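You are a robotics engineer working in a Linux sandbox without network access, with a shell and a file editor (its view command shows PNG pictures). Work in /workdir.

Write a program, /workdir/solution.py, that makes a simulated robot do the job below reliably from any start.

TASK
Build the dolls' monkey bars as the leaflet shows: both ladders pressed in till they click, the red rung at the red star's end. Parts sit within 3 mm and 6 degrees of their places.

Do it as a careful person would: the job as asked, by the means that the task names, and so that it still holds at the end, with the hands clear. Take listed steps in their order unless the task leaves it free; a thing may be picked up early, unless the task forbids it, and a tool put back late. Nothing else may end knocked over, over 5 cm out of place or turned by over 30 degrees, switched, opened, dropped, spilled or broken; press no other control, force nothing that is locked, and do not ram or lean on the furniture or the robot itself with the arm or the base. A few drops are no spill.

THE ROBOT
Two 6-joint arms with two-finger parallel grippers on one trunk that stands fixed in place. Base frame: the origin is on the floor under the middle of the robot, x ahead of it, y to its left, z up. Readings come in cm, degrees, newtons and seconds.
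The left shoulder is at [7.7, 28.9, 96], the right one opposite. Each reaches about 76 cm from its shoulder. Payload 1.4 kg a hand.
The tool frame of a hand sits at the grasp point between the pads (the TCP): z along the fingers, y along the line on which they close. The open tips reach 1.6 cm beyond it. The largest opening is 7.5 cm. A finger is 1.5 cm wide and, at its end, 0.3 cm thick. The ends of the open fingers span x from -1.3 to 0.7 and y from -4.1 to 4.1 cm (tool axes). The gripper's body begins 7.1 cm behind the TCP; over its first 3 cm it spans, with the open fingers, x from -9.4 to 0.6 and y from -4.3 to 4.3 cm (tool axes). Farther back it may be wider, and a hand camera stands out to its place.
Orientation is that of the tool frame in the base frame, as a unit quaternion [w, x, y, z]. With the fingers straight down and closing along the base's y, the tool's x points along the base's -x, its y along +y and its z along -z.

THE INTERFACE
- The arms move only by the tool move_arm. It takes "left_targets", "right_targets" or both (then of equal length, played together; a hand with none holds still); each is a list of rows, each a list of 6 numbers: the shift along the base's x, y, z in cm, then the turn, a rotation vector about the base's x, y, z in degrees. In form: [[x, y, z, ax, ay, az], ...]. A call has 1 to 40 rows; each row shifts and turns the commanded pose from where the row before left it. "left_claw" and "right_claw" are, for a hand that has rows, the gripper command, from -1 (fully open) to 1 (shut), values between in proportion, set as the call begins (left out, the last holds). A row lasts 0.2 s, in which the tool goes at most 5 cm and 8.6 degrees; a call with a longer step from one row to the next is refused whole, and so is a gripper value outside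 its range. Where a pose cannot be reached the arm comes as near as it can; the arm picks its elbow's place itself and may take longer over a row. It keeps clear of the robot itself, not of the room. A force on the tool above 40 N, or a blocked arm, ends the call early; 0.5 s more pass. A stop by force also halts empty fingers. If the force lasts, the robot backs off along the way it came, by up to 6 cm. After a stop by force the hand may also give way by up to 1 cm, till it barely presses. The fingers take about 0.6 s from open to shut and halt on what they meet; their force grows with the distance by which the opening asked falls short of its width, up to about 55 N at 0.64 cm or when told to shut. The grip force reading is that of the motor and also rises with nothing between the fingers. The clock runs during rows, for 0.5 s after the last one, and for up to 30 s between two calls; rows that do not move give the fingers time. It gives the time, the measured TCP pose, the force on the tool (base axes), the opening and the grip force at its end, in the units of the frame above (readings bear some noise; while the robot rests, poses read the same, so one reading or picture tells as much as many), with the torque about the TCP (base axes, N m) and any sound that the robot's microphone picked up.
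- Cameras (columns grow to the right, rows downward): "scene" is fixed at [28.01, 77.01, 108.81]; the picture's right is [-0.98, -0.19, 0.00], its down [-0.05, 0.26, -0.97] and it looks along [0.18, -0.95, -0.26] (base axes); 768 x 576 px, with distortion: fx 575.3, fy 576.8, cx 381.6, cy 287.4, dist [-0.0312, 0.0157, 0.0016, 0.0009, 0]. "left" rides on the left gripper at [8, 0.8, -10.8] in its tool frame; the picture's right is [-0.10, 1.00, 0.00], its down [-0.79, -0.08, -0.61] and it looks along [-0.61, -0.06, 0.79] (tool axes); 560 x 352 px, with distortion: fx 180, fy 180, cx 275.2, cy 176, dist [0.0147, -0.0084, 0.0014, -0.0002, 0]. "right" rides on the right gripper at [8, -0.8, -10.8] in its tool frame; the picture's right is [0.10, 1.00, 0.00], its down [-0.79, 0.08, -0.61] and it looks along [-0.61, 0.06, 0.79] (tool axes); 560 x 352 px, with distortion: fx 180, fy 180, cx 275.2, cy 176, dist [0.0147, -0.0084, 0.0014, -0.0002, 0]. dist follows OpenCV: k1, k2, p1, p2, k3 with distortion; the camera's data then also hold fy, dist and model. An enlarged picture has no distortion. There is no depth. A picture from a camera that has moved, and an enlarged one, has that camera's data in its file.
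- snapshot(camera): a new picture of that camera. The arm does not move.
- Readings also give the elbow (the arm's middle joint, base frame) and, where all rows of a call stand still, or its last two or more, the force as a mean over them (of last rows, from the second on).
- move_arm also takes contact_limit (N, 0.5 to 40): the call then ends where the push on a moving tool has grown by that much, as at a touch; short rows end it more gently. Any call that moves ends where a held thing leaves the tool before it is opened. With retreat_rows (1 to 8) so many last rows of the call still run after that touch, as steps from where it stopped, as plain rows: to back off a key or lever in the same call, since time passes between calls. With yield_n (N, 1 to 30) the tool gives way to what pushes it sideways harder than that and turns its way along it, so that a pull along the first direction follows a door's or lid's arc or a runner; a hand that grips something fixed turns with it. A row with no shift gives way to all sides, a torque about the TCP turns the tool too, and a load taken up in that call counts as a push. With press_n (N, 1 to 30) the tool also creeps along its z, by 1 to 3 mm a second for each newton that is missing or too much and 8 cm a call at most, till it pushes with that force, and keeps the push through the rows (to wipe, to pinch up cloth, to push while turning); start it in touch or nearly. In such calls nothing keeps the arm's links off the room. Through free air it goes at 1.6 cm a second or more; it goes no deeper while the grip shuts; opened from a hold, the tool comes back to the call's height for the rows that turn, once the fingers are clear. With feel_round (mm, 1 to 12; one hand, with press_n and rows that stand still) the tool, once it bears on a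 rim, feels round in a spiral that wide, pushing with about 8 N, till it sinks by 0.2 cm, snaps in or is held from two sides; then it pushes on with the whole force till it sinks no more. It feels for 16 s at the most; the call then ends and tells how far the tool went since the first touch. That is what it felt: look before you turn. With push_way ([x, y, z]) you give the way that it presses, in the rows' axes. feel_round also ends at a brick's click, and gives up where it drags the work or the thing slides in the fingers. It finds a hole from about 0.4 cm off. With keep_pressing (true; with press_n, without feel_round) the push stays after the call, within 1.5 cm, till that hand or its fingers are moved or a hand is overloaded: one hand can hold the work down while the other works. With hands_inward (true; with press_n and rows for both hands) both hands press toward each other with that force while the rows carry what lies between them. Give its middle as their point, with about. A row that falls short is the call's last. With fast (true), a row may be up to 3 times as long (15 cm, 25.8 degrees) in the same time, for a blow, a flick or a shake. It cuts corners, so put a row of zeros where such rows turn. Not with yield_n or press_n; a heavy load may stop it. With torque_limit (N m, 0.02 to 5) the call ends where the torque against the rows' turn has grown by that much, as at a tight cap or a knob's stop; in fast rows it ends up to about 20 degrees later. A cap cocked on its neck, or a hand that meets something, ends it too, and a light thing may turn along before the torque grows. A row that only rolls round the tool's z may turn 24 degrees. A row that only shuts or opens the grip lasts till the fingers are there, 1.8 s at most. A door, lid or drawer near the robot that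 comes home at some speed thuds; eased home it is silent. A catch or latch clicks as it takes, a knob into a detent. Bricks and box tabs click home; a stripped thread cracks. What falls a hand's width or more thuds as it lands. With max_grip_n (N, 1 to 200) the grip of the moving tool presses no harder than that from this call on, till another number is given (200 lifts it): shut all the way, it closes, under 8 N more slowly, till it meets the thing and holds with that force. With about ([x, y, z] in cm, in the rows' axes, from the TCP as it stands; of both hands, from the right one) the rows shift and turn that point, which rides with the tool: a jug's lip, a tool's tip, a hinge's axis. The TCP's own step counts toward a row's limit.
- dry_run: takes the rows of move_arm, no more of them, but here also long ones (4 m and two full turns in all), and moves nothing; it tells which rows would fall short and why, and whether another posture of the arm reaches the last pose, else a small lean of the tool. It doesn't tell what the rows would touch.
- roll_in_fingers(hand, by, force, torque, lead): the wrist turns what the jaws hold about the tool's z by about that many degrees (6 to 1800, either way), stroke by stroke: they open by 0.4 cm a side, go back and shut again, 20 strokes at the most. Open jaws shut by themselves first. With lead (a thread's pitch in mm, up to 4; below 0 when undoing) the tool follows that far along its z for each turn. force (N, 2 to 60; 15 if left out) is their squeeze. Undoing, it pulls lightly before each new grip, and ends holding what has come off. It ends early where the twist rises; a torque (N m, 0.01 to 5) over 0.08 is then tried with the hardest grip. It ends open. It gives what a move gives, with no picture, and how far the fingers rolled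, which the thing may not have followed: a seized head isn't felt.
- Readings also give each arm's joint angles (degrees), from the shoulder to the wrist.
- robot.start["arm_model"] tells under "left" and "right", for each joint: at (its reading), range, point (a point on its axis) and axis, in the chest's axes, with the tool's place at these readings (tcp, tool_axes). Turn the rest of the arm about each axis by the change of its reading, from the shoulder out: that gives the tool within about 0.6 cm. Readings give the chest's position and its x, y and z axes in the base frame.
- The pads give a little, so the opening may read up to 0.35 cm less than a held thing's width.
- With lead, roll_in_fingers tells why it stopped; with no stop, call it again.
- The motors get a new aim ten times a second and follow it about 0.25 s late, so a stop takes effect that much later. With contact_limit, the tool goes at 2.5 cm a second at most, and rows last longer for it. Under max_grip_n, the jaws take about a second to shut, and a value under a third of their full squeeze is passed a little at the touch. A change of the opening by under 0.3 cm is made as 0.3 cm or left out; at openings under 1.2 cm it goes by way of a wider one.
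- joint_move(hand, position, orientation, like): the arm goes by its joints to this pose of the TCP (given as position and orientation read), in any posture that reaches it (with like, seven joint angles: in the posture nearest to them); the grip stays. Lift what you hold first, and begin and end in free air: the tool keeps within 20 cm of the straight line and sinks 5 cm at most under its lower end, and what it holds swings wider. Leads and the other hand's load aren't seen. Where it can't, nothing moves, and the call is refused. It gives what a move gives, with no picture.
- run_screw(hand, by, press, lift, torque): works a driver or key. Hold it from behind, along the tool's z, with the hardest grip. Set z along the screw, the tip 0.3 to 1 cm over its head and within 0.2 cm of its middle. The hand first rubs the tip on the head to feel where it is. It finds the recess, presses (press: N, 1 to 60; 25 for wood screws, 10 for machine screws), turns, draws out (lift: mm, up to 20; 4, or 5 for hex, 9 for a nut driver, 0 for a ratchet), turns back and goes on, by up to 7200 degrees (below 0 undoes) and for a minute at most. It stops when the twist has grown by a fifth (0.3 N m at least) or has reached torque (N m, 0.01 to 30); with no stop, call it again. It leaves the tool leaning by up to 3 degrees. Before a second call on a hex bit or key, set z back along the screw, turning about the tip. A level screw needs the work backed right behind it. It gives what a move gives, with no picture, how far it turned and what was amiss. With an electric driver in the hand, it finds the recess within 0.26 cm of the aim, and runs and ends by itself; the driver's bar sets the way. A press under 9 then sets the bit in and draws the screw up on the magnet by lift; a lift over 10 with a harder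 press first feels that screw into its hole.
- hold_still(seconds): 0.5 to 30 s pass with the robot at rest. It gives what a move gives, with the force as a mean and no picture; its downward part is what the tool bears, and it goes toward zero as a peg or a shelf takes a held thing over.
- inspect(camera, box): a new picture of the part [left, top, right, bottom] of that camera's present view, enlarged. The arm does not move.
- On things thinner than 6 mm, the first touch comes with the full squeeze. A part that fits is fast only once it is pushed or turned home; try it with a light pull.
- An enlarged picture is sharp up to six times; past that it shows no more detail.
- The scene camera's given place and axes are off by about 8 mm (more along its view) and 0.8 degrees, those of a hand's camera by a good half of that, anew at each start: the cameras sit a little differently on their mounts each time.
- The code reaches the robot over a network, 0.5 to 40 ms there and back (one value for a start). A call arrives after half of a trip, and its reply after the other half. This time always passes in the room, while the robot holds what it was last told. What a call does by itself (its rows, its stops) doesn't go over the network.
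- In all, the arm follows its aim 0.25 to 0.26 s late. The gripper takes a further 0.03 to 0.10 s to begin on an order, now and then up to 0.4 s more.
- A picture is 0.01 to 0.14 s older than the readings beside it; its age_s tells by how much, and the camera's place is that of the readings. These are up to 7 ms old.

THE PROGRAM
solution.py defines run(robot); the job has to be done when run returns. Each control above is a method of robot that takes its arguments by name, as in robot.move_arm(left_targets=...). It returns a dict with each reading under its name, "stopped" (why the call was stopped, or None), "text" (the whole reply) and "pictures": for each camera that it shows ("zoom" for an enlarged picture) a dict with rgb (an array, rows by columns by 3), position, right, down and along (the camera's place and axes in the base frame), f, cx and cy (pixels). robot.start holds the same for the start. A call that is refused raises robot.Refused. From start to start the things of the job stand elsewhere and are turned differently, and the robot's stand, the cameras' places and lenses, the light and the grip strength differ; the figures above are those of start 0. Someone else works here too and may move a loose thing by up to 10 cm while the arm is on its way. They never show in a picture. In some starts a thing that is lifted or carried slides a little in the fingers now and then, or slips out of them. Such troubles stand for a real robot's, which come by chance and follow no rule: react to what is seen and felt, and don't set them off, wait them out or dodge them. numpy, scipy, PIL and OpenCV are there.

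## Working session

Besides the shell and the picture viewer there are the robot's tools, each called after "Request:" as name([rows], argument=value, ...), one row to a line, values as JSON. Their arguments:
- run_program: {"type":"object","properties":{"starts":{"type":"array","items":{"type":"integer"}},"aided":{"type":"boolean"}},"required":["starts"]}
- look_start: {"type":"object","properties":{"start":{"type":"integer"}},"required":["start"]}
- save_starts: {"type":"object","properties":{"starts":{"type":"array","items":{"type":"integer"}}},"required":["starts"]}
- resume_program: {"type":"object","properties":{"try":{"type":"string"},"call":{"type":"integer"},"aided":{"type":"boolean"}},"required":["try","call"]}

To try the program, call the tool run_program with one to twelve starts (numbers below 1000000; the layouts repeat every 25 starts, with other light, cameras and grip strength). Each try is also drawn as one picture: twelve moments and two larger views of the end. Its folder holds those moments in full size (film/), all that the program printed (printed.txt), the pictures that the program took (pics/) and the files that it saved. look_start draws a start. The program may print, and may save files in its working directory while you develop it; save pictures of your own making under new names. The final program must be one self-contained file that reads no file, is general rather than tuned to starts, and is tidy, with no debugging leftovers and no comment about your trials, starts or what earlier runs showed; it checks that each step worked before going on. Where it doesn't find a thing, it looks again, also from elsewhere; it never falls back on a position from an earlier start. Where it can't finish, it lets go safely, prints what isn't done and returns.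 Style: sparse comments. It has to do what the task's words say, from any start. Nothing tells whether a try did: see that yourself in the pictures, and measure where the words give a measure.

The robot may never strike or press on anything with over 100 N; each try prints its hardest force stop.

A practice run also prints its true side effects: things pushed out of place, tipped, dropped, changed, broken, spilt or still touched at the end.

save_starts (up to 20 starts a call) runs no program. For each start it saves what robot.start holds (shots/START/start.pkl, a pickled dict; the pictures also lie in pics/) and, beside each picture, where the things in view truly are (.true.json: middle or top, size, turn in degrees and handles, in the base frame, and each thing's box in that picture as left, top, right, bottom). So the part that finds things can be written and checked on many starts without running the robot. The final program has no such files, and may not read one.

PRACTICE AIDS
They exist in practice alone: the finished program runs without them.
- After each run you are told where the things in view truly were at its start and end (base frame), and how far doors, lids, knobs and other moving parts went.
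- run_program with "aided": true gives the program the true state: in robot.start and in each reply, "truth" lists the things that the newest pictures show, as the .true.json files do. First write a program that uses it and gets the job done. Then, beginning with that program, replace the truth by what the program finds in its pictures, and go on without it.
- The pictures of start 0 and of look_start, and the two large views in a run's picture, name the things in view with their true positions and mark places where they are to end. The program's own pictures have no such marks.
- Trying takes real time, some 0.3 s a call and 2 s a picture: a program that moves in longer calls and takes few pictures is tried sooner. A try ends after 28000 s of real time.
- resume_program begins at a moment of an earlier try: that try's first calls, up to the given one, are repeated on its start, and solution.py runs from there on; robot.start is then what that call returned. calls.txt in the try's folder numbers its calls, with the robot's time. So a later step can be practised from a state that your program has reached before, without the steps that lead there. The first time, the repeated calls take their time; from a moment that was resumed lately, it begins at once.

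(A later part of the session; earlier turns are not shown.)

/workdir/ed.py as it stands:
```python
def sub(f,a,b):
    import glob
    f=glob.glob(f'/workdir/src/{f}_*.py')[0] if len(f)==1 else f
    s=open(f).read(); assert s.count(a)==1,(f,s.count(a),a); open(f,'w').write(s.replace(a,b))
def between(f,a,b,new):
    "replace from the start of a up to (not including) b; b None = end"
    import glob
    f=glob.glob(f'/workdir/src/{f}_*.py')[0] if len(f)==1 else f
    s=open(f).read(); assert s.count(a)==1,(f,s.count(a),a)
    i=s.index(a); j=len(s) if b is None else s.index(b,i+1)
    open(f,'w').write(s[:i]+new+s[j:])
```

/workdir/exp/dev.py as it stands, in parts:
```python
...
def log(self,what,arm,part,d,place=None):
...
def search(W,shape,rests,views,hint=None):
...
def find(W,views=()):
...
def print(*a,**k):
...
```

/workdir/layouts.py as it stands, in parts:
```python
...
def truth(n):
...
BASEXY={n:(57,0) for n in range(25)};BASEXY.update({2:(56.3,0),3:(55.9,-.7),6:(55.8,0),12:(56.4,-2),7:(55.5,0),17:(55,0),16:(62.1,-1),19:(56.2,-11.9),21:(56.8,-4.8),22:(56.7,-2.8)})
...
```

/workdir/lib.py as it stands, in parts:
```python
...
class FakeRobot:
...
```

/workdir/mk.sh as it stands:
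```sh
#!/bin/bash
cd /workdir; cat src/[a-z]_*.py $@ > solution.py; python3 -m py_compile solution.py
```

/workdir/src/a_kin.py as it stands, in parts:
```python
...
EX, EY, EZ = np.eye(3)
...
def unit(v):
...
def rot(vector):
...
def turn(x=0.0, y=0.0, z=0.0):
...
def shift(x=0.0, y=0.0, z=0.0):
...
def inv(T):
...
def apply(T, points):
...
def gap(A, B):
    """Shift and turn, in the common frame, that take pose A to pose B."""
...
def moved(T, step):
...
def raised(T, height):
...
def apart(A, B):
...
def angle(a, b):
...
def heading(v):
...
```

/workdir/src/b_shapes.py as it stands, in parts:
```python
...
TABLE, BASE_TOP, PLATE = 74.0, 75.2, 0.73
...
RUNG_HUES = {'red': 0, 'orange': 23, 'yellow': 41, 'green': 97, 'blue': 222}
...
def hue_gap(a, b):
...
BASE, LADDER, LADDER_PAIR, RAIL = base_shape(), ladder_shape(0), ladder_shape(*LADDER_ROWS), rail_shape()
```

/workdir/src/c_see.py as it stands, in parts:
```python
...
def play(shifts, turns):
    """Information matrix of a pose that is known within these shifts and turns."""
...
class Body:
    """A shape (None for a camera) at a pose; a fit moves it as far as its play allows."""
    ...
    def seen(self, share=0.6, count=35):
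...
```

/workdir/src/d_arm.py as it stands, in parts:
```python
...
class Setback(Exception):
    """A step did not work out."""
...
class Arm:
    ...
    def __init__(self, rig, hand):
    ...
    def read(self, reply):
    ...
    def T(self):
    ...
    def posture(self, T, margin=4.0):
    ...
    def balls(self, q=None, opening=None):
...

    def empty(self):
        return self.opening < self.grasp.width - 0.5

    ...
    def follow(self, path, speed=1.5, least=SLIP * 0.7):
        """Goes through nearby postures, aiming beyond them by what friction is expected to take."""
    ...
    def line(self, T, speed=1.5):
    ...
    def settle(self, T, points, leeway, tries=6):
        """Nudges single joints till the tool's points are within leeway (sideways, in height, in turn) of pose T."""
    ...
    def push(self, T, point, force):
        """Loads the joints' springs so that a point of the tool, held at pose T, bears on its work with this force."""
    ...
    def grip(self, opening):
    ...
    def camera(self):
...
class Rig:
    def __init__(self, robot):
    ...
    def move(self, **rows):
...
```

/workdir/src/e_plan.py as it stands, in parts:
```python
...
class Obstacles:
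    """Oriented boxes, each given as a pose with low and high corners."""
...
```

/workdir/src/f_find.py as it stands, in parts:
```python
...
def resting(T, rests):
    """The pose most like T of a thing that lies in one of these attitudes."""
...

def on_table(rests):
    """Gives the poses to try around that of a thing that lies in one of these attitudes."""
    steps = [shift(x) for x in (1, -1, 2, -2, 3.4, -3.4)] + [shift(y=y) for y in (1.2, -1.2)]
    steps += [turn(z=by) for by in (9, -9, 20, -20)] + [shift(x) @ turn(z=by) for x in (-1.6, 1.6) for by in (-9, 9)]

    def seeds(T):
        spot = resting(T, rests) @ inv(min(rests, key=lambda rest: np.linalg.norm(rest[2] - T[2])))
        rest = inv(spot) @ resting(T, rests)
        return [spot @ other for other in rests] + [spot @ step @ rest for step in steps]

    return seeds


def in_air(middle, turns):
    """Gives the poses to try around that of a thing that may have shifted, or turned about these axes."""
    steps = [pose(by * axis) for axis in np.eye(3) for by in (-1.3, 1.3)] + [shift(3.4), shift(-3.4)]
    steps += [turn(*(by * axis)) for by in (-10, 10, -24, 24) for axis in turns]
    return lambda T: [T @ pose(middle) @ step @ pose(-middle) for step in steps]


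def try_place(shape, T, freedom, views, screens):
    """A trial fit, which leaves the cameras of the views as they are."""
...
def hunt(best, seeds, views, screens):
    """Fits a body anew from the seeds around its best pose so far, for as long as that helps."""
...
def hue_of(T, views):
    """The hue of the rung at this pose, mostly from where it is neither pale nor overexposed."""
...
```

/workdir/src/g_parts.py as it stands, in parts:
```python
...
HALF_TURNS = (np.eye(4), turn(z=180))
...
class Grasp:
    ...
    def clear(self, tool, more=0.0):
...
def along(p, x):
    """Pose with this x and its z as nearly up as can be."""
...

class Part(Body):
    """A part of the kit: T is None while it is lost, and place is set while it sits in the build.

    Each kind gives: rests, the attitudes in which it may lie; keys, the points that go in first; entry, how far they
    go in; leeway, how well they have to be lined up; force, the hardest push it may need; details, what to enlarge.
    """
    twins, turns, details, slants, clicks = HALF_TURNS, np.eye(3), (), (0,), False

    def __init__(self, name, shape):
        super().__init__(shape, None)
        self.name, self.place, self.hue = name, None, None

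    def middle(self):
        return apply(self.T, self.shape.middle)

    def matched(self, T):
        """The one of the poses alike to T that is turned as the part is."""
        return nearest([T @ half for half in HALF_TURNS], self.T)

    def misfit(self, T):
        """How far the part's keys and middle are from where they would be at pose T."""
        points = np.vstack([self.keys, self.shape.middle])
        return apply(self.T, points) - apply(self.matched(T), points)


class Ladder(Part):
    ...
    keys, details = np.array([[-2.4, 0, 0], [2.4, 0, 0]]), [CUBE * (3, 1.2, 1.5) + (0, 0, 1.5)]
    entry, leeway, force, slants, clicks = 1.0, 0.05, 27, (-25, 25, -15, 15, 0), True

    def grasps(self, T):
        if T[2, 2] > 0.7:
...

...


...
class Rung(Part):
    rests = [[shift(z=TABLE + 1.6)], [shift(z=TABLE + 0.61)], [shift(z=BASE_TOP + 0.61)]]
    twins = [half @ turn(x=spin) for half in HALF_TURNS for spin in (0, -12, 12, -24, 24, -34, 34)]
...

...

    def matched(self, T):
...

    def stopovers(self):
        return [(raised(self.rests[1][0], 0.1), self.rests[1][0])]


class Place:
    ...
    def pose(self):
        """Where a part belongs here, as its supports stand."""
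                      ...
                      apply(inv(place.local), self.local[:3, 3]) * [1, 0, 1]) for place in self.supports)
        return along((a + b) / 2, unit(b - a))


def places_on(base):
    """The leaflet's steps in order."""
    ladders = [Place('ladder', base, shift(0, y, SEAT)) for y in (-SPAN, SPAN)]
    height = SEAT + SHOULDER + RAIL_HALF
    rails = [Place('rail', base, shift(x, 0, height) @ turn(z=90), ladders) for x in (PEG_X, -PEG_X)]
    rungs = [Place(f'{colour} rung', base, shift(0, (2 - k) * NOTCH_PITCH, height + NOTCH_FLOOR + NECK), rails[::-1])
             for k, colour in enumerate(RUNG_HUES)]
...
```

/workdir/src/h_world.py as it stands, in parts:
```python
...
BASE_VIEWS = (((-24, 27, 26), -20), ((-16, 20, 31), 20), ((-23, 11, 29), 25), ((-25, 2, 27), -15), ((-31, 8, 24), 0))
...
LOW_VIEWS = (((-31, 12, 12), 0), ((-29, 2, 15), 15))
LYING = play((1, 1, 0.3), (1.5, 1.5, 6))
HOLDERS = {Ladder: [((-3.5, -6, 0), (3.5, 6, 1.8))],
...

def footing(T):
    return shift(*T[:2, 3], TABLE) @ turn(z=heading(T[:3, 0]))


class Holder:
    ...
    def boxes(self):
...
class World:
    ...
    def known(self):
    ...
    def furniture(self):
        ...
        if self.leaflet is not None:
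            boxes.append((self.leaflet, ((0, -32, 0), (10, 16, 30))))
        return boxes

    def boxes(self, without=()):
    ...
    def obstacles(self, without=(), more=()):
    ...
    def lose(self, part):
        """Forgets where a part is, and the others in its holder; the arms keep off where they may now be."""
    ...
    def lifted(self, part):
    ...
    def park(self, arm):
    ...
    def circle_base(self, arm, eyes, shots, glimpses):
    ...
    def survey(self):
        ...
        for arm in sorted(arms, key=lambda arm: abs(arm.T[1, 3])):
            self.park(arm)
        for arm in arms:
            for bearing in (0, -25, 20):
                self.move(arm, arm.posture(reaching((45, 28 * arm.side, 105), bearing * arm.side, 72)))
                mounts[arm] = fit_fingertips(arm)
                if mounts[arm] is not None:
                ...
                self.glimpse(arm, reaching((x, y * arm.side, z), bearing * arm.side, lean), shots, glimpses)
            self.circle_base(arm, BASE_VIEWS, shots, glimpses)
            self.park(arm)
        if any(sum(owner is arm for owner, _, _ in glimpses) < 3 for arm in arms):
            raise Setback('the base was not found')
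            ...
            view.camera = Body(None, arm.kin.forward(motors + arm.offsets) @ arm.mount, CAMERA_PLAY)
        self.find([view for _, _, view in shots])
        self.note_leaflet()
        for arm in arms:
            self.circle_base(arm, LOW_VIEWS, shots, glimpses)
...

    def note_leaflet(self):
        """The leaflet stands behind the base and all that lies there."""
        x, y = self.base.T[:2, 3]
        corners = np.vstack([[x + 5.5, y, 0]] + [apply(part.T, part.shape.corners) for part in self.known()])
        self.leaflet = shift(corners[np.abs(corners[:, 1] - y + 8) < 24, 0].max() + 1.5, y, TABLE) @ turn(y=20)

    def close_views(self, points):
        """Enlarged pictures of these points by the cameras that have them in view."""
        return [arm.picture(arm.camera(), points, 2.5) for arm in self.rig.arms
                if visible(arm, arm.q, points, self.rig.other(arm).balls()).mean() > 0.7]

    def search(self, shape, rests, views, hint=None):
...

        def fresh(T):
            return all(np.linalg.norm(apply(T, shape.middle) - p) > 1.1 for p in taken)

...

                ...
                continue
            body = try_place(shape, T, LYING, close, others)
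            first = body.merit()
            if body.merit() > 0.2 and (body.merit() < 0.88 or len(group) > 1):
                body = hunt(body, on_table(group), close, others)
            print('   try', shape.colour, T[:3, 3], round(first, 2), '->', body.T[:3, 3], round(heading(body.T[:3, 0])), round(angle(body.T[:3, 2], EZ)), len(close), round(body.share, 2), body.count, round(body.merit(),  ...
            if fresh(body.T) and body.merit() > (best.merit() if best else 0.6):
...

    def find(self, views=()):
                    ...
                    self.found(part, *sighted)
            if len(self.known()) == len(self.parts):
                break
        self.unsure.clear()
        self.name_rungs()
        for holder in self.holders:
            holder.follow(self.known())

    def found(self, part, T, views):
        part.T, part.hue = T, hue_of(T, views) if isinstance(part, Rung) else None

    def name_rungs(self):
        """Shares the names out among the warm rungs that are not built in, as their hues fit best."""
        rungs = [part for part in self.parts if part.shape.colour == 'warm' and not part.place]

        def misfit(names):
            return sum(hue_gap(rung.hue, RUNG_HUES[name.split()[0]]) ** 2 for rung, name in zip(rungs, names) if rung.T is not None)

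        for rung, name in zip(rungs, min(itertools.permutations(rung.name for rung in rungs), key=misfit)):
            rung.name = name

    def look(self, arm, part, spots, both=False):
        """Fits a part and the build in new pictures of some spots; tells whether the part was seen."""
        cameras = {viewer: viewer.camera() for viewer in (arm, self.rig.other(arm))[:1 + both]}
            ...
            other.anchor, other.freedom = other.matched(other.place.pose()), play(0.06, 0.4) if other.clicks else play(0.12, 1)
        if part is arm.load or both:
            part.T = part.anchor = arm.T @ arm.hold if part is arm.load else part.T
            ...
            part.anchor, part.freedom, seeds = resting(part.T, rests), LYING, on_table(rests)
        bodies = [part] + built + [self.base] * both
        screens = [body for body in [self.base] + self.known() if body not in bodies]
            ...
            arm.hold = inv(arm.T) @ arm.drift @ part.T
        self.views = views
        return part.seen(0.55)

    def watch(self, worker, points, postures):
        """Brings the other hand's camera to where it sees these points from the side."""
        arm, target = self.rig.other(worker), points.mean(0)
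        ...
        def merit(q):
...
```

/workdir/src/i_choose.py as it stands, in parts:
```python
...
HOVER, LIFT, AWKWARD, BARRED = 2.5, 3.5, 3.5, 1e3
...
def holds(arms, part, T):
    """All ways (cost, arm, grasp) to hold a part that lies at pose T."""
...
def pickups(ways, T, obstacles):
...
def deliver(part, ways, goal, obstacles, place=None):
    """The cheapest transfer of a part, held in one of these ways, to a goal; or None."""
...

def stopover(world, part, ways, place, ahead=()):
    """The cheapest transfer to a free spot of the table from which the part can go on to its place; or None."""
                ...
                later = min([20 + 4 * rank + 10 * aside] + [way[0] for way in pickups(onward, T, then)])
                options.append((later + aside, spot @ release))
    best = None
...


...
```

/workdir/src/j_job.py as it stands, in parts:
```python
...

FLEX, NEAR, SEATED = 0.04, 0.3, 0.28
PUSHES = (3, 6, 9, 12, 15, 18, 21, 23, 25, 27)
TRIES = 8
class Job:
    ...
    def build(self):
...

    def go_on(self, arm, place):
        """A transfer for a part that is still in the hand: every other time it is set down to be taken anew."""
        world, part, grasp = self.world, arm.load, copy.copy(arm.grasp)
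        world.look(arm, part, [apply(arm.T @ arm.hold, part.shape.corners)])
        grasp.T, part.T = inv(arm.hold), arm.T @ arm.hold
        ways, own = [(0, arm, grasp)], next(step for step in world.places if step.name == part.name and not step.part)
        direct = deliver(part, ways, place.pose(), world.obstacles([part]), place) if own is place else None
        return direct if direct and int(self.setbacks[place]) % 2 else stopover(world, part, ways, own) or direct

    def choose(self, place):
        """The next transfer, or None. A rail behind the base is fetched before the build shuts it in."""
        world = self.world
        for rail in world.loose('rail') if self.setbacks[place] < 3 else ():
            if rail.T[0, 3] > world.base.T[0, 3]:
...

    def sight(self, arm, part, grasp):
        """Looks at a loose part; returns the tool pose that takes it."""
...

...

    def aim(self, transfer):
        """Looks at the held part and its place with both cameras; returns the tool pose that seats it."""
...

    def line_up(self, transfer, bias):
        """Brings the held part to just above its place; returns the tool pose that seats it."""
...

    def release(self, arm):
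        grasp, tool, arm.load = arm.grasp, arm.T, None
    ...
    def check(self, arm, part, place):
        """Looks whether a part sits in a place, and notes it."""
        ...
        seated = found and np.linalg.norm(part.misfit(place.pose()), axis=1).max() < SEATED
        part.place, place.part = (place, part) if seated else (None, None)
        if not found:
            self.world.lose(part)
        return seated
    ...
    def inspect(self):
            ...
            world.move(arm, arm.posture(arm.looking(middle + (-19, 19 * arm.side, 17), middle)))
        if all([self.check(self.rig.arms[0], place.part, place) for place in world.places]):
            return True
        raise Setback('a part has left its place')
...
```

```bash
cd /workdir && python3 - <<'E'
from ed import *
# --- finding
between('f','def on_table(rests):','def in_air(','''def attitudes(T, rests, eye):
    """The poses in each of these attitudes that lie on the same line of sight as T."""
    spot = resting(T, rests) @ inv(min(rests, key=lambda rest: np.linalg.norm(rest[2] - T[2])))
    slant = (eye - T[:3, 3]) / (eye[2] - T[2, 3]) * [1, 1, 0]
    return [pose(slant * (rest[2, 3] - T[2, 3])) @ spot @ rest for rest in rests]


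def on_table(rests, eye):
    """Gives the poses to try around that of a thing that lies in one of these attitudes."""
    steps = [shift(x) for x in (1, -1, 2, -2, 3.4, -3.4)] + [shift(y=y) for y in (1.2, -1.2)]
    steps += [turn(z=by) for by in (9, -9, 20, -20)] + [shift(x) @ turn(z=by) for x in (-1.6, 1.6) for by in (-9, 9)]

    def seeds(T):
        rest = min(rests, key=lambda rest: np.linalg.norm(rest[2] - T[2]))
        return attitudes(T, rests, eye) + [resting(T, rests) @ inv(rest) @ step @ rest for step in steps]

    return seeds


''')
sub('g',"    rests = [[shift(z=TABLE + 1.6)], [shift(z=TABLE + 0.61)], [shift(z=BASE_TOP + 0.61)]]",
        "    rests = [[shift(z=TABLE + 1.6), shift(z=TABLE + 0.61), shift(z=BASE_TOP + 0.61)]]")
sub('g',"        return [(raised(self.rests[1][0], 0.1), self.rests[1][0])]","        return [(raised(self.rests[0][1], 0.1), self.rests[0][1])]")
sub('h',"np.linalg.norm(apply(T, shape.middle) - p) > 1.1","np.linalg.norm(apply(T, shape.middle) - p) > 2.2")
sub('h','''            body = try_place(shape, T, LYING, close, others)
            first = body.merit()
            if body.merit() > 0.2 and (body.merit() < 0.88 or len(group) > 1):
                body = hunt(body, on_table(group), close, others)
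''','''            eye = close[0].camera.T[:3, 3]
            body = max((try_place(shape, other, LYING, close, others) for other in attitudes(T, group, eye)), key=Body.merit)
            first = body.merit()
            if 0.2 < body.merit() < 0.88:
                body = hunt(body, on_table(group, eye), close, others)
''')
sub('h','''            if len(self.known()) == len(self.parts):
                break
        self.unsure.clear()
        self.name_rungs()
''','''            self.name_rungs()
            if len(self.known()) == len(self.parts):
                break
        self.unsure.clear()
''')
between('h','    def name_rungs(self):','    def look(self','''    def name_rungs(self):
        """Shares the names out among the warm rungs that are not built in, as their hues fit best."""
        rungs = [part for part in self.parts if part.shape.colour == 'warm' and not part.place]

        def misfits(names):
            return [0 if rung.T is None else hue_gap(rung.hue, RUNG_HUES[name.split()[0]]) for rung, name in zip(rungs, names)]

        best = min(itertools.permutations(rung.name for rung in rungs), key=lambda names: np.linalg.norm(misfits(names)))
        for rung, name, misfit in zip(rungs, best, misfits(best)):
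            rung.name, rung.T = name, rung.T if abs(misfit) < HUE_DRIFT else None

''')
sub('h',"LYING = play(","HUE_DRIFT = 15\nLYING = play(")
between('h','        if part is arm.load or both:','        bodies = [part] + built','''        if part is arm.load:
            part.T = part.anchor = inv(arm.drift if both else np.eye(4)) @ arm.T @ arm.squared_hold()
            part.freedom, seeds = pinched(arm.T), in_air(part.shape.middle, part.turns)
        elif both:
            part.anchor, part.freedom, seeds = part.T, play(0.6, 4), in_air(part.shape.middle, part.turns)
        else:
            rests = min(part.rests, key=lambda group: np.dot(apart(resting(part.T, group), part.T), (10, 1)))
            part.anchor, seeds = resting(part.T, rests), on_table(rests, cameras[arm].T[:3, 3])
            part.freedom = SIGHTED if again else LYING
''')
sub('h',"def look(self, arm, part, spots, both=False):","def look(self, arm, part, spots, both=False, again=False):")
sub('h',"LYING = play((1, 1, 0.3), (1.5, 1.5, 6))","LYING, SIGHTED = play((1, 1, 0.3), (1.5, 1.5, 6)), play((0.4, 0.4, 0.3), (1, 1, 0.5))")
sub('h','''        self.views = views
        return part.seen(0.55)
''','''        self.views = views
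        if part.hue is not None and part is not arm.load and not both and part.seen(0.55):
            return abs(hue_gap(hue_of(part.T, views), part.hue)) < HUE_DRIFT
        return part.seen(0.55)
''')
sub('h','''def footing(T):''','''def pinched(tool):
    """The play of a part between flat pads: it may slide, but turns only about the line on which they close."""
    axes = np.kron(np.eye(2), tool[:3, :3])
    return axes @ play(0.6, (0.3, 4, 0.3)) @ axes.T


def footing(T):''')
sub('d','''    def empty(self):''','''    def squared_hold(self):
        """The held part's pose in the hand, turned to lie flat on the pads."""
        return pose(R=rot(np.degrees(np.cross(self.hold[:3, :3] @ self.grasp.T[:3, 1], EY)))) @ self.hold

    def empty(self):''')
sub('h','''            self.circle_base(arm, BASE_VIEWS, shots, glimpses)
            self.park(arm)
        if any(''','''            self.park(arm)
        for arm in arms:
            self.circle_base(arm, BASE_VIEWS, shots, glimpses)
            self.park(arm)
        if any(''')
# --- parts
between('g','class Part(Body):','    def __init__(self, name, shape)','''class Part(Body):
    """A part of the kit: T is None while it is lost, and place is set while it sits in the build.

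    Each kind gives: rests, groups of attitudes in which it may lie; keys, the points that go in first; entry, how far
    they go in; leeway, how well they have to be lined up; short, by how much to aim short of the place, since the hand
    drifts outward as it bears down; force, the hardest push it may need; twins, the poses that serve alike in its
    place; turns, the axes about which a turn shows; slants, from where to sight it; details, what to enlarge.
    """
    twins, turns, details, slants, short, clicks = HALF_TURNS, np.eye(3), (), (0,), 0.0, False

''')
sub('g',"    entry, leeway, force, slants, clicks = 1.0, 0.05, 27, (-25, 25, -15, 15, 0), True",
        "    entry, leeway, short, force, slants, clicks = 1.0, 0.05, 0.16, 27, (-25, 25, -15, 15, 0), True")
sub('g','''        return along((a + b) / 2, unit(b - a))
''','''        return along((a + b) / 2, unit(b - a))

    def entered_by(self, part):
        off = part.misfit(self.pose())
        return off[:, 2].max() < part.entry - 0.4 and np.abs(off[:, :2]).max() < 0.4

    def take(self, part):
        part.place, self.part = self, part
''')
# --- job
sub('j','''FLEX, NEAR, SEATED = 0.04, 0.3, 0.28
PUSHES = (3, 6, 9, 12, 15, 18, 21, 23, 25, 27)''','''FLEX, NEAR, SEATED, LEAD_IN = 0.08, 0.3, 0.28, 0.35
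PUSHES = (2, 3.5, 5.5, 8, 11, 14, 17, 20, 22.5, 25, 27)''')
between('j','    def go_on(self','    def choose(self','''    def go_on(self, arm, place):
        """A transfer for a part that is still in the hand: every other time it is set down to be taken anew."""
        world, part, grasp = self.world, arm.load, copy.copy(arm.grasp)
        world.look(arm, part, [apply(arm.T @ arm.hold, part.shape.corners)])
        grasp.T, part.T = inv(arm.hold), arm.T @ arm.hold
        ways, own = [(0, arm, grasp)], next(step for step in world.places if step.name == part.name and not step.part)
        direct = deliver(part, ways, place.pose(), world.obstacles([part]), place) if own is place else None
        if direct and (int(self.setbacks[place]) % 2 or place.entered_by(part)):
            return direct
        detours = (stopover(world, part, ways, own, drop=drop) for drop in ((0,) if direct else (0, 1.5, 3)))
        return next(filter(None, detours), direct)

''')
sub('i',"def stopover(world, part, ways, place, ahead=()):","def stopover(world, part, ways, place, ahead=(), drop=0.0):")
sub('i',"options.append((later + aside, spot @ release))","options.append((later + aside, raised(spot @ release, drop)))")
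between('j','    def sight(self','    def aim(self','''    def sight(self, arm, part, grasp, again):
        """Looks at a loose part; returns the tool pose that takes it."""
        expected = part.T
        found = self.world.look(arm, part, [apply(part.T, part.shape.corners)], again=again)
        self.log('sight', arm, part, gap(expected, part.T))
        if not found or np.abs(part.misfit(expected)).max() > 1.5:
            self.world.lose(part)
            raise Setback(f'the {part.name} is no longer where it was')
        return arm.drift @ part.T @ grasp.T

    def approach(self, arm, part, grasp):
        """Looks at a part from a distance and aslant, then brings the open fingers before it."""
        world, tool, room = self.world, part.T @ grasp.T, self.world.room(arm)
        pivot = pose(part.middle())
        outposts = [arm.posture(pivot @ turn(z=by) @ inv(pivot) @ grasp.clear(tool, 7)) for by in part.slants]
        outpost = next((q for q in outposts if q is not None and room(q) > 0.5), None)
        if outpost is not None:
            world.move(arm, outpost)
            tool = self.sight(arm, part, grasp, False)
        world.move(arm, arm.posture(grasp.clear(tool, HOVER)))
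        arm.grasp = grasp
        arm.line(grasp.clear(self.sight(arm, part, grasp, outpost is not None)))

    def pick(self, transfer):
        world, (_, part, arm, grasp, _, _, place) = self.world, transfer
        arm.grip(grasp.opening)
        self.approach(arm, part, grasp)
        tool, tips = self.sight(arm, part, grasp, True), np.array([[0, -1, 1], [0, 1, 1]])
        arm.settle(grasp.clear(tool), tips, (0.08, 0.15, 1.0))
        arm.line(tool)
        arm.settle(tool, tips, (0.12, 0.12, 1.5), 3)
        arm.grip(0)
        print('   closed', arm.opening, gap(tool, arm.T))
        if abs(arm.opening - grasp.width + 0.12) > 0.35:
            raise Setback(f'the fingers missed the {part.name}')
        arm.load, arm.hold, start = part, inv(arm.T) @ tool @ inv(grasp.T), arm.T
        if place and place.entered_by(part):
            return
        for height in (1.2, LIFT):
            arm.line(raised(start, height))
        world.lifted(part)
        before = arm.hold
        found = world.look(arm, part, [apply(arm.T @ arm.hold, part.shape.corners)])
        self.log('lifted', arm, part, gap(before, arm.hold))
        if not found and arm.empty():
            raise Setback(f'the {part.name} did not come along')

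''')
between('j','    def line_up(self','    def release(self','''    def line_up(self, transfer, tool, bias):
        """Brings the held part to just above its place; returns the tool pose that seats it."""
        part, arm = transfer.part, transfer.arm
        for _ in range(5):
            above, keys = moved(tool, bias + part.entry * EZ), apply(arm.hold, part.keys)
            off = apply(arm.T, keys) - apply(above, keys)
            close = off[:, 2].max() < 1.6 and np.abs(off[:, :2]).max() < 0.7
            there = -0.2 < off[:, 2].min() and off[:, 2].max() < NEAR + 0.3 and np.abs(off[:, :2]).max() < 0.25
            if not there:
                arm.line(raised(above, NEAR if close else 1.0))
            if close:
                print('   settle', arm.settle(raised(above, NEAR), keys, (part.leeway, 0.15, 1.0)))
            if there:
                return tool
            tool = self.aim(transfer)
        raise Setback(f'the {part.name} could not be lined up')

    def lower(self, part, arm, tool):
        """Lowers the held part toward this tool pose till it is there or rests on something."""
        lag = arm.lag.copy()
        for height in np.linspace(part.entry, 0, round(part.entry / 0.6) + 1)[1:]:
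            arm.line(raised(tool, height))
            print('   down', round(height, 2), gap(tool, arm.T), arm.force)
            if arm.T[2, 3] - tool[2, 3] > max(height + 1.1, part.entry - 0.3):
                break
        arm.lag = lag

    def press(self, part, arm, tool, aside):
        """Pushes ever harder till the part is home. On the lead-in the push stays light and leans toward the middle."""
        point, force = apply(arm.hold, part.keys.mean(0)), 0
        for harder in PUSHES:
            height = arm.T[2, 3] - tool[2, 3] + FLEX * force
            on_rim = height > part.entry - 0.45
            if (self.rig.clicked if part.clicks else height < 0.2) or harder > part.force * (0.3 if on_rim else 1):
                break
            force = harder
            try:
                arm.push(tool, point, -force * (EZ + 0.6 * on_rim * unit(aside)))
            except Setback:
                break
            print('   push', force, gap(tool, arm.T), arm.force, self.rig.clicked)
        if force:
            arm.push(tool, point, np.zeros(3))

    def locked(self, arm, tool):
        """Tells by its click, or else by a light pull, whether the held part is fast."""
        if not self.rig.clicked:
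            arm.push(tool, np.zeros(3), 3 * EZ)
            self.rig.clicked = arm.T[2, 3] - tool[2, 3] < 0.7
            arm.push(tool if self.rig.clicked else arm.T, np.zeros(3), np.zeros(3))
        return self.rig.clicked

    def insert(self, transfer):
        """Brings the held part home, lifting it and aiming anew where it has caught on the rim."""
        _, part, arm, _, _, _, place = transfer
        short = -part.short * unit((arm.T[:3, 3] - arm.kin.root[:3, 3]) * [1, 1, 0])
        tool, bias, self.rig.clicked = self.aim(transfer), np.zeros(3), False
        for _ in range(6):
            aside = np.zeros(3)
            if not place.entered_by(part):
                tool = self.line_up(transfer, tool, short + bias)
                self.lower(part, arm, moved(tool, short + bias))
            if arm.T[2, 3] - tool[2, 3] > part.entry - 0.45:
                tool = self.aim(transfer)
                aside = part.misfit(place.pose())[:2].mean(0) * [1, 1, 0]
            if np.linalg.norm(aside) < LEAD_IN:
                self.press(part, arm, tool, aside)
            if not (part.clicks and self.rig.clicked):
                tool = self.aim(transfer)
            low = part.misfit(place.pose())[:, 2].max() < SEATED
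            if (self.rig.clicked or low and self.locked(arm, tool)) if part.clicks else low:
                return
            arm.line(raised(tool, part.entry + NEAR))
            tool, bias = self.aim(transfer), np.clip(bias - 0.6 * aside, -0.12, 0.12)
        raise Setback(f'the {part.name} would not go in')

    def mount(self, transfer):
        world, (_, part, arm, grasp, _, twin, place) = self.world, transfer
        tool = place.pose() @ twin @ inv(arm.hold)
        if not place.entered_by(part):
            world.move(arm, arm.posture(raised(tool, part.entry + HOVER)))
        ends = np.vstack([apply(place.pose(), part.keys + [0, 0, part.entry + up]) for up in (0.2, 1.5)])
        world.watch(arm, ends, [arm.q, arm.posture(tool), arm.posture(grasp.clear(tool, HOVER))])
        self.insert(transfer)
        if part.clicks:
            part.T = part.matched(place.pose())
            place.take(part)
        self.release(arm)
        if not part.clicks and not self.check(arm, part, place):
            raise Setback(f'the {part.name} does not sit in its place')

''')
sub('j','''        part.place, place.part = (place, part) if seated else (None, None)
        if not found:
''','''        part.place = place.part = None
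        if seated:
            place.take(part)
        if not found:
''')
sub('j',"for place in world.places]):\n            return True","for place in world.places if place.supports]):\n            return True")
E
python3 - <<'E'
import re
L=open('/workdir/runs/020_start21/log.txt').read().split('\n')
print('\n'.join(l[:170] for l in L if l.startswith(('  search','==','ladder','  base')))[:2600])
E
```

```text
  search 1 purple 20 [70.93 15.67 74.65]
  search 2 white 9 [39.07 -9.33 74.83]
  search 3 white 9 [ 37.66 -19.93  74.81]
  search 4 warm 4 [ 52.69 -29.01  75.72] hue 26
  search 5 warm 4 [ 53.62 -29.63  74.7 ] hue 26
  search 6 warm 4 [ 51.87 -42.04  75.65] hue 3
  search 7 green 4 [ 52.53 -33.49  75.62] hue 94
  search 8 blue 4 [ 52.14 -37.79  75.66] hue -141
  base [56.81 -4.83 75.2 ] 0.7 [ 1.    1.    0.21  1.07  2.09 -1.63] [ 1.1  -0.27  0.18 -1.07  2.4  -2.9 ]
== t106 c96 ladder left cost 0.1 [-0.8   0.    7.67] lean 70 w 1.2 spin 0 from [70.64 19.03 82.61] 
ladder: no way was found to bring it there
  search 9 purple 10 [71.33 12.54 74.14]
ladder: no way was found to bring it there
  search 10 purple 10 [71.22 12.33 74.13]
ladder: no way was found to bring it there
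  search 11 purple 10 [71.4  12.58 74.12]
ladder: no way was found to bring it there
  search 12 purple 10 [71.24 12.55 74.64]
ladder: no way was found to bring it there
  search 13 purple 10 [71.29 12.47 74.61]
ladder: no way was found to bring it there
  search 14 purple 10 [71.27 12.54 74.64]
ladder: no way was found to bring it there
  search 15 purple 10 [71.16 12.7  74.63]
ladder: no way was found to bring it there
```

```bash
cd /workdir && cat t_plan.py | head -50; cat > t21.py <<'E'
from lib import *
d=pickle.load(open('runs/020_start21/search012.pkl','rb'))
rig=Rig(FakeRobot(21));W=World(rig);B=dict()
W.base=Body(BASE,d['bodies'][0][1]);W.places=places_on(W.base)
free=list(W.parts)
for n,T in d['bodies'][1:]+[('ladder',d['T'])]:
    p=next(p for p in free if p.name==n);free.remove(p);p.T=T
W.places[0].take(W.parts[0]);lad=W.parts[1]
for h in W.holders: h.follow(W.known())
print(lad.T[:3,3],heading(lad.T[:3,0]),apply(lad.T,lad.shape.corners)[:,:2].max(0),apply(lad.T,lad.shape.corners)[:,:2].min(0))
W.note_leaflet();print('leaflet',W.leaflet[:3,3])
ways=holds(rig.arms,lad,lad.T);ob=W.obstacles([lad]);pk=pickups(ways,lad.T,ob);print(len(ways),len(pk),deliver(lad,pk,W.places[1].pose(),ob,W.places[1]) is not None)
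for c,arm,g in ways:
    if arm.hand=='left' and g.T[2,3]<8:
        tool=lad.T@g.T;Q=[arm.posture(T,5) for T in (tool,g.clear(tool,HOVER),raised(tool,LIFT))]
        print(round(angle(tool[:3,2],-EZ)),round(heading(tool[:3,2])),[None if q is None else [(k,round(r,1)) for k,b in enumerate(W.boxes([lad])) if (r:=Obstacles([b]).room(arm.balls(q,g.opening)[5:]))<0] for q in Q])
E
python3 t21.py
```

```text
exec(open('lib.py').read())
from layouts import truth,BASEXY
def setup(n):
    rig=Rig(FakeRobot(n));W=World(rig);W.base=Body(BASE,shift(*BASEXY[n],BASE_TOP));W.places=places_on(W.base)
    for t in truth(n):
        name={'end ladder':'ladder','notched rail':'rail'}.get(t['name'],t['name'])
        p=next((p for p in W.parts if p.name==name and p.T is None),None)
        if p: p.T=shift(*t['centre'][:2],{'ladder':74.7}.get(name,t['centre'][2]))@turn(z=t['yaw']+(0 if name=='rail' else 90))
    for h in W.holders: h.follow(W.known())
    b=W.base.T[:3,3];far=[apply(p.T,p.shape.corners) for p in W.known()];far=np.vstack(far);far=far[abs(far[:,1]-b[1]+8)<24]
    W.leaflet=shift(max(b[0]+7,far[:,0].max()+1.5),b[1],TABLE)@turn(y=20)
    return rig,W
def descr(t):
    if t is None: return 'NONE'
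    z=t.grasp.T[:3,2]
    return f"{t.arm.hand[0]}{t.cost:.1f} l{angle(z,-EZ):.0f}"+('w' if t.part.name=='rail' and t.grasp.width<2 else '')+(f"s{angle(t.twin[:3,2],EZ):.0f}" if t.twin[2,2]<.99 else '')+(f"z{t.grasp.T[2,3]:.0f}" if t.part.name=='ladder' else '')+('' if t.place else f' VIA {t.part.name} {t.goal[:2,3]} {heading(t.goal[:3,0]):.0f}')
if __name__=='__main__':
  for n in map(int,sys.argv[1:]) if sys.argv[1:] else range(25):
    rig,W=setup(n);out=[];t0=time.time();job=Job(rig.robot);job.rig,job.world=rig,W
    for pl in W.places:
      for k in range(4):
        t=job.choose(pl);out.append(descr(t))
        if t is None: break
        t.part.T=t.goal
        if t.place: t.part.place=pl;pl.part=t.part;break
    print(n,round(time.time()-t0),'|'.join(out))
[71.24 12.55 74.64] 5.806027042328465 [74.96 13.55] [67.55 11.59]
leaflet [63.81 -4.83 74.  ]
44 0 False
62 6 [[(9, np.float64(-2.0))], [], [(9, np.float64(-1.5))]]
70 6 [[(9, np.float64(-2.0))], [], [(9, np.float64(-1.5))]]
77 6 [[(0, np.float64(-0.2)), (6, np.float64(-0.9)), (9, np.float64(-2.0))], [], [(9, np.float64(-1.5))]]
62 -174 [None, None, None]
70 -174 [None, None, None]
77 -174 [None, None, None]
```

```bash
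cd /workdir && cat layouts.py | head -30; python3 - <<'E'
from layouts import *
import glob,json
for n in range(25):
    L=None
    for k in (n,n+25):
      for f in glob.glob(f'shots/{k}/**/*.true.json',recursive=True):
        d=json.load(open(f));d=d if isinstance(d,list) else d.get('things',d)
        for t in d:
            if 'leaflet' in t['name'] and 'monkey' in t['name']: L=t
    far=[(t['name'][:6],round(t['centre'][0]),round(t['centre'][1]-BASEXY[n][1])) for t in truth(n) if t['centre'][0]>60 and t['name'] in('end ladder','notched rail','rung holder') and abs(t['centre'][1]-BASEXY[n][1]+8)<33]
    print(n,BASEXY[n],L and (L['centre'][0],round(L['centre'][1]-BASEXY[n][1],1),L['yaw'],L.get('size')),far)
E
```

```text
import json,glob,numpy as np,cv2
def truth(n):
    out={}
    for f in sorted(glob.glob(f'/workdir/shots/{n}/pics/*.true.json')):
        for t in json.load(open(f))['things']:
            out[(t['name'],tuple(t['centre']))]=t
    return list(out.values())
BASEXY={n:(57,0) for n in range(25)};BASEXY.update({2:(56.3,0),3:(55.9,-.7),6:(55.8,0),12:(56.4,-2),7:(55.5,0),17:(55,0),16:(62.1,-1),19:(56.2,-11.9),21:(56.8,-4.8),22:(56.7,-2.8)})
if __name__=='__main__':
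    from mont import mont
    ims=[]
    S=3.4
    for n in range(25):
        im=np.full((int(66*S),int(100*S),3),40,np.uint8)
        def P(p): return (int((48-p[1])*S),int((82-p[0])*S))
        def box(c,s,yaw,col):
            a=np.radians(yaw);R=np.array([[np.cos(a),-np.sin(a)],[np.sin(a),np.cos(a)]])
            pts=[P(np.array(c[:2])+R@(np.array(k)*s[:2]/2)) for k in ((1,1),(1,-1),(-1,-1),(-1,1))]
            cv2.fillConvexPoly(im,np.array(pts),col)
        box(BASEXY[n],np.array([11.6,28]),0,(100,170,200))
        T=truth(n)
        for t in sorted(T,key=lambda t:'holder' not in t['name']):
            col={'notched':(255,255,255),'end':(200,60,160),'red':(0,0,255),'orange':(0,130,255),'yellow':(0,255,255),'green':(0,200,0),'blue':(255,80,0)}.get(t['name'].split()[0],(110,110,110))
            box(t['centre'],np.array(t['size']),t['yaw'],col)
        for s in(-1,1): cv2.circle(im,P((7.7,28.9*s)),int(50*S),(80,80,80),1)
        ims.append(im)
    mont(ims,5,'v/a.png')
0 (57, 0) None [('end la', 62, 22)]
1 (57, 0) None [('end la', 64, 23)]
2 (56.3, 0) None [('notche', 67, 8)]
3 (55.9, -0.7) None [('notche', 65, -8)]
4 (57, 0) None [('end la', 72, 22)]
5 (57, 0) None []
6 (55.8, 0) None []
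7 (55.5, 0) None [('notche', 65, -11), ('end la', 60, 20)]
8 (57, 0) None []
9 (57, 0) None []
10 (57, 0) None []
11 (57, 0) None []
12 (56.4, -2) None []
13 (57, 0) None []
14 (57, 0) None []
15 (57, 0) None [('end la', 61, 20)]
16 (62.1, -1) None [('notche', 69, -6)]
17 (55, 0) None [('notche', 64, -10), ('end la', 64, 24)]
18 (57, 0) None []
19 (56.2, -11.9) None []
20 (57, 0) None []
21 (56.8, -4.8) None [('end la', 71, 24), ('end la', 72, 17)]
22 (56.7, -2.8) None [('notche', 63, 7)]
23 (57, 0) None [('end la', 64, 25)]
24 (57, 0) None [('end la', 70, 20)]
```

```bash
cd /workdir && python3 - <<'E'
from ed import *
between('h','    def note_leaflet(self):','    def close_views(','''    def note_leaflet(self):
        """The leaflet stands behind the base and all that lies before it, and leaves room for what lies beside it."""
        x, y = self.base.T[:2, 3]
        corners = np.vstack([[x + 5.5, y, 0]] + [apply(part.T, part.shape.corners) for part in self.known()]) - (0, y, 0)
        before = np.abs(corners[:, 1] + 8) < 24
        front = max(corners[before, 0].max() + 1.5, self.leaflet[0][0, 3] if self.leaflet else 0)
        beside = corners[~before & (corners[:, 0] > front - 4), 1]
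        low, high = max([-32, *beside[beside < 0] + 7]), min([16, *beside[beside > 0] - 7])
        self.leaflet = shift(front, y, TABLE) @ turn(y=20), ((0, low, 0), (10, high, 30))

''')
sub('h',"            boxes.append((self.leaflet, ((0, -32, 0), (10, 16, 30))))","            boxes.append(self.leaflet)")
sub('h','''        self.find([view for _, _, view in shots])
        self.note_leaflet()
''','''        self.find([view for _, _, view in shots])
''')
sub('h','''        self.unsure.clear()
''','''        self.unsure.clear()
        self.note_leaflet()
''')
import re
s=open('t_plan.py').read()
s=s.replace("    W.leaflet=shift(max(b[0]+7,far[:,0].max()+1.5),b[1],TABLE)@turn(y=20)\n","    W.note_leaflet()\n");open('t_plan.py','w').write(s)
E
sed -i "s/print('leaflet',W.leaflet\[:3,3\])/print('leaflet',W.leaflet[1])/" t21.py; python3 t21.py | head -4; ./mk.sh exp/dev.py
cat > ins.py <<'E'
import re,glob,sys
for f in sorted(sum((glob.glob(f'runs/{r}*/log.txt') for r in sys.argv[2:]),[])):
    on=False;out=[]
    for l in open(f):
        if l.startswith('=='):
            on=sys.argv[1] in l.split('cost')[0]
            if on: out.append('|')
        elif on:
            if ' aim ' in l:
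                o=[float(x) for x in re.search(r'off \[(.*?)\]',l).group(1).split()]
                last='[%.2f %.2f %.2f]'%((o[0]+o[3])/2,(o[1]+o[4])/2,(o[2]+o[5])/2)
                if out[-1][0]=='d' or out[-1][0].isdigit(): out.append(last)
                else: out.append('a')
            elif l.startswith('   down'):
                if out[-1][0]=='d': out.pop()
                out.append('d'+re.search(r'\[(.*?)\]',l).group(1).split()[2])
            elif l.startswith('   push'):
                if out[-1][0].isdigit(): out.pop()
                out.append(l.split()[1]+('!' if 'True' in l else ''))
    print(f[5:-8].ljust(14),' '.join(out).replace('a a','aa').replace('a a','aa'))
E
```

```text
[71.24 12.55 74.64] 5.806027042328465 [74.96 13.55] [67.55 11.59]
leaflet ((0, -32, 0), (10, np.float64(9.412178707180324), 30))
44 10 True
62 6 [[], [], []]
```

Request:
run_program(starts=[24,21,22,23,17,8])

```text
start 24: the program ran to its end; ended at 523 s after 524 calls; force stops 0; side effects: none; picture: runs/023_start24/film.png
truly, at the start (base frame, cm): notched rail middle [43.3, 15.3, 74.9], turned 99.0 degrees; notched rail middle [37.5, -12.4, 74.9], turned 106.0 degrees; red rung middle [51.0, -31.1, 75.6], turned -88.0 degrees; orange rung middle [50.5, -18.0, 75.6], turned -88.0 degrees; yellow rung middle [51.2, -35.6, 75.6], turned -88.0 degrees; green rung middle [50.7, -22.4, 75.6], turned -88.0 degrees; blue rung middle [50.8, -26.8, 75.6], turned -88.0 degrees; end ladder middle [73.1, 25.4, 82.6], turned -122.0 degrees; end ladder middle [69.5, 19.6, 82.6], turned -122.0 degrees; rung holder middle [50.8, -26.7, 75.0], turned -88.0 degrees
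truly, at the end (base frame, cm): notched rail middle [53.8, 0.0, 90.1], turned 90.0 degrees; notched rail middle [59.8, 0.1, 90.1], turned 90.0 degrees; red rung middle [56.7, 6.8, 90.4], turned -89.0 degrees; orange rung middle [56.8, 3.4, 90.4], turned -89.0 degrees; yellow rung middle [56.7, 0.0, 90.4], turned -89.0 degrees; green rung middle [56.7, -3.4, 90.4], turned -89.0 degrees; blue rung middle [56.7, -6.8, 90.4], turned -89.0 degrees; end ladder middle [56.8, -10.2, 83.2], turned -90.0 degrees; end ladder middle [56.8, 10.2, 83.2], turned -90.0 degrees; rung holder middle [50.8, -26.7, 75.0], turned -88.0 degrees; tower roof middle [50.3, 53.5, 76.9], turned -93.0 degrees; tower post middle [62.0, 50.0, 79.2], turned -90.0 degrees
Done.
time 520

start 21: the program ran to its end; ended at 573 s after 571 calls; force stops 0; side effects: none; picture: runs/023_start21/film.png
truly, at the start (base frame, cm): notched rail middle [39.1, -9.3, 74.9], turned 17.0 degrees; notched rail middle [37.5, -19.8, 74.9], turned 12.0 degrees; red rung middle [51.7, -42.3, 75.6], turned -94.0 degrees; orange rung middle [52.7, -29.3, 75.6], turned -94.0 degrees; yellow rung middle [51.4, -46.8, 75.6], turned -94.0 degrees; green rung middle [52.4, -33.6, 75.6], turned -94.0 degrees; blue rung middle [52.1, -38.0, 75.6], turned -94.0 degrees; end ladder middle [71.0, 18.7, 82.6], turned -86.0 degrees; end ladder middle [71.5, 12.0, 82.6], turned -86.0 degrees; rung holder middle [52.1, -38.0, 75.0], turned -94.0 degrees
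truly, at the end (base frame, cm): notched rail middle [59.8, -5.0, 90.2], turned -90.0 degrees; notched rail middle [53.9, -4.9, 90.2], turned 90.0 degrees; red rung middle [56.8, 1.8, 90.5], turned -90.0 degrees; orange rung middle [56.9, -1.6, 90.4], turned -91.0 degrees; yellow rung middle [56.9, -5.0, 90.4], turned -91.0 degrees; green rung middle [56.7, -8.4, 90.4], turned -91.0 degrees; blue rung middle [56.9, -11.8, 90.4], turned -91.0 degrees; end ladder middle [56.8, -15.2, 83.2], turned -90.0 degrees; end ladder middle [56.8, 5.2, 83.4], turned -90.0 degrees; tower roof middle [50.3, 48.5, 76.9], turned -93.0 degrees; rung holder middle [52.1, -38.0, 75.0], turned -94.0 degrees; tower post middle [62.0, 45.0, 79.2], turned -90.0 degrees; tower post middle [62.0, 51.0, 79.2], turned -90.0 degrees
rail: the fingers missed the rail
Done.
time 542

start 22: the program ran to its end; ended at 532 s after 540 calls; force stops 0; side effects: none; picture: runs/023_start22/film.png
truly, at the start (base frame, cm): notched rail middle [63.4, 3.9, 74.9], turned -86.0 degrees; notched rail middle [41.1, 8.2, 74.9], turned -174.0 degrees; red rung middle [54.4, -38.3, 75.6], turned -73.0 degrees; orange rung middle [50.7, -25.8, 75.6], turned -73.0 degrees; yellow rung middle [55.7, -42.6, 75.6], turned -73.0 degrees; green rung middle [51.9, -30.0, 75.6], turned -73.0 degrees; blue rung middle [53.2, -34.2, 75.6], turned -73.0 degrees; end ladder middle [51.7, 22.7, 82.6], turned -105.0 degrees; end ladder middle [49.9, 16.1, 82.6], turned -105.0 degrees; tower roof middle [50.3, 48.5, 76.9], turned -93.0 degrees; ladder holder middle [50.8, 19.4, 74.9], turned -105.0 degrees; tower post middle [62.0, 45.0, 79.2], turned -90.0 degrees; tower post middle [62.0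, 51.0, 79.2], turned -90.0 degrees; tower post middle [67.6, 45.0, 79.2], turned -90.0 degrees; post holder middle [64.8, 48.0, 74.8], turned -90.0 degrees; tower post middle [67.6, 51.0, 79.2], turned -90.0 degrees
truly, at the end (base frame, cm): notched rail middle [59.7, -5.0, 90.1], turned -90.0 degrees; notched rail middle [53.8, -5.0, 90.1], turned 90.0 degrees; red rung middle [56.8, 1.8, 90.4], turned -90.0 degrees; orange rung middle [56.7, -1.7, 90.4], turned -90.0 degrees; yellow rung middle [56.7, -5.0, 90.4], turned -90.0 degrees; green rung middle [56.6, -8.4, 90.4], turned -91.0 degrees; blue rung middle [56.8, -11.8, 90.4], turned -90.0 degrees; end ladder middle [56.8, -15.2, 83.2], turned -90.0 degrees; end ladder middle [56.8, 5.2, 83.2], turned -90.0 degrees; tower roof middle [50.3, 48.5, 76.9], turned -93.0 degrees; ladder holder middle [50.8, 19.4, 74.9], turned -105.0 degrees; rung holder middle [53.2, -34.2, 75.0], turned -73.0 degrees; tower post middle [62.0, 45.0, 79.2], turned -90.0 degrees; tower post middle [62.0, 51.0, 79.2], turned -90.0 degrees
Done.
time 522

start 23: the program ran to its end; ended at 583 s after 621 calls; force stops 0; side effects: none; picture: runs/023_start23/film.png
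truly, at the start (base frame, cm): notched rail middle [43.1, -1.8, 74.9], turned 60.0 degrees; notched rail middle [42.4, 21.2, 74.9], turned 174.0 degrees; red rung middle [44.7, -34.6, 75.6], turned -71.0 degrees; orange rung middle [40.3, -22.3, 75.6], turned -71.0 degrees; yellow rung middle [46.2, -38.9, 75.6], turned -71.0 degrees; green rung middle [41.8, -26.4, 75.6], turned -71.0 degrees; blue rung middle [43.3, -30.6, 75.6], turned -71.0 degrees; end ladder middle [67.7, 30.5, 82.6], turned -122.0 degrees; end ladder middle [64.2, 24.7, 82.6], turned -122.0 degrees; rung holder middle [43.2, -30.5, 75.0], turned -71.0 degrees
truly, at the end (base frame, cm): notched rail middle [59.9, 0.0, 90.1], turned 90.0 degrees; notched rail middle [53.9, 0.0, 90.1], turned 90.0 degrees; red rung middle [57.0, 6.8, 90.4], turned -90.0 degrees; orange rung middle [57.0, 3.4, 90.4], turned -90.0 degrees; yellow rung middle [57.0, 0.0, 90.4], turned -90.0 degrees; green rung middle [56.9, -3.4, 90.4], turned -90.0 degrees; blue rung middle [56.8, -6.8, 90.4], turned -90.0 degrees; end ladder middle [56.8, 10.2, 83.2], turned -90.0 degrees; end ladder middle [56.8, -10.2, 83.2], turned -90.0 degrees; rung holder middle [43.4, -30.9, 75.0], turned -71.0 degrees; tower roof middle [50.3, 53.5, 76.9], turned -93.0 degrees; tower post middle [62.0, 50.0, 79.2], turned -90.0 degrees
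green rung: the green rung is no longer where it was
Done.
time 603

start 17: the program ran to its end; ended at 549 s after 581 calls; force stops 0; side effects: none; picture: runs/023_start17/film.png
truly, at the start (base frame, cm): notched rail middle [30.3, 4.1, 74.9], turned -124.0 degrees; notched rail middle [63.9, -10.0, 74.9], turned -100.0 degrees; red rung middle [48.0, -35.9, 75.6], turned -102.0 degrees; orange rung middle [50.8, -23.1, 75.6], turned -102.0 degrees; yellow rung middle [47.0, -40.3, 75.6], turned -102.0 degrees; green rung middle [49.8, -27.4, 75.6], turned -102.0 degrees; blue rung middle [48.9, -31.7, 75.6], turned -102.0 degrees; end ladder middle [62.7, 31.1, 82.6], turned -76.0 degrees; end ladder middle [64.3, 24.5, 82.6], turned -76.0 degrees; rung holder middle [48.9, -31.6, 75.0], turned -102.0 degrees
truly, at the end (base frame, cm): notched rail middle [53.9, 0.1, 90.1], turned -90.0 degrees; notched rail middle [59.9, 0.0, 90.1], turned -90.0 degrees; red rung middle [57.0, 6.8, 90.4], turned -90.0 degrees; orange rung middle [56.9, 3.4, 90.4], turned -90.0 degrees; yellow rung middle [56.9, 0.1, 90.4], turned -90.0 degrees; green rung middle [56.8, -3.3, 90.4], turned -90.0 degrees; blue rung middle [56.8, -6.7, 90.4], turned -90.0 degrees; end ladder middle [56.8, 10.2, 83.2], turned -90.0 degrees; end ladder middle [56.8, -10.2, 83.2], turned -90.0 degrees; rung holder middle [48.8, -31.8, 75.0], turned -102.0 degrees; tower roof middle [50.3, 53.5, 76.9], turned -93.0 degrees; tower post middle [62.0, 50.0, 79.2], turned -90.0 degrees
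Done.
time 548

start 8: the program ran to its end; ended at 544 s after 593 calls; force stops 0; side effects: none; picture: runs/023_start8/film.png
truly, at the start (base frame, cm): notched rail middle [30.4, -1.7, 74.9], turned 88.0 degrees; notched rail middle [44.0, 4.7, 74.9], turned 119.0 degrees; red rung middle [52.7, -40.5, 75.6], turned -89.0 degrees; orange rung middle [52.4, -27.5, 75.6], turned -89.0 degrees; yellow rung middle [52.8, -45.1, 75.6], turned -89.0 degrees; green rung middle [52.5, -31.9, 75.6], turned -89.0 degrees; blue rung middle [52.6, -36.3, 75.6], turned -89.0 degrees; end ladder middle [57.1, 26.5, 82.6], turned -118.0 degrees; end ladder middle [53.9, 20.5, 82.6], turned -118.0 degrees; rung holder middle [52.6, -36.2, 75.0], turned -89.0 degrees; ladder holder middle [55.5, 23.5, 74.9], turned -118.0 degrees
truly, at the end (base frame, cm): notched rail middle [53.8, -5.0, 90.2], turned 90.0 degrees; notched rail middle [59.8, -5.0, 90.2], turned 90.0 degrees; red rung middle [56.9, 1.7, 90.5], turned -90.0 degrees; orange rung middle [56.9, -1.6, 90.4], turned -90.0 degrees; yellow rung middle [56.9, -5.0, 90.4], turned -90.0 degrees; green rung middle [56.9, -8.4, 90.4], turned -90.0 degrees; blue rung middle [56.7, -11.8, 90.4], turned -91.0 degrees; end ladder middle [56.8, -15.2, 83.2], turned -90.0 degrees; end ladder middle [56.8, 5.2, 83.4], turned -90.0 degrees; tower roof middle [50.3, 48.5, 76.9], turned -93.0 degrees; rung holder middle [52.6, -36.4, 75.0], turned -89.0 degrees; ladder holder middle [55.3, 23.6, 74.9], turned -119.0 degrees; tower post middle [62.0, 45.0, 79.2], turned -90.0 degrees; tower post middle [62.0, 51.0, 79.2], turned -90.0 degrees
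Done.
time 559
```

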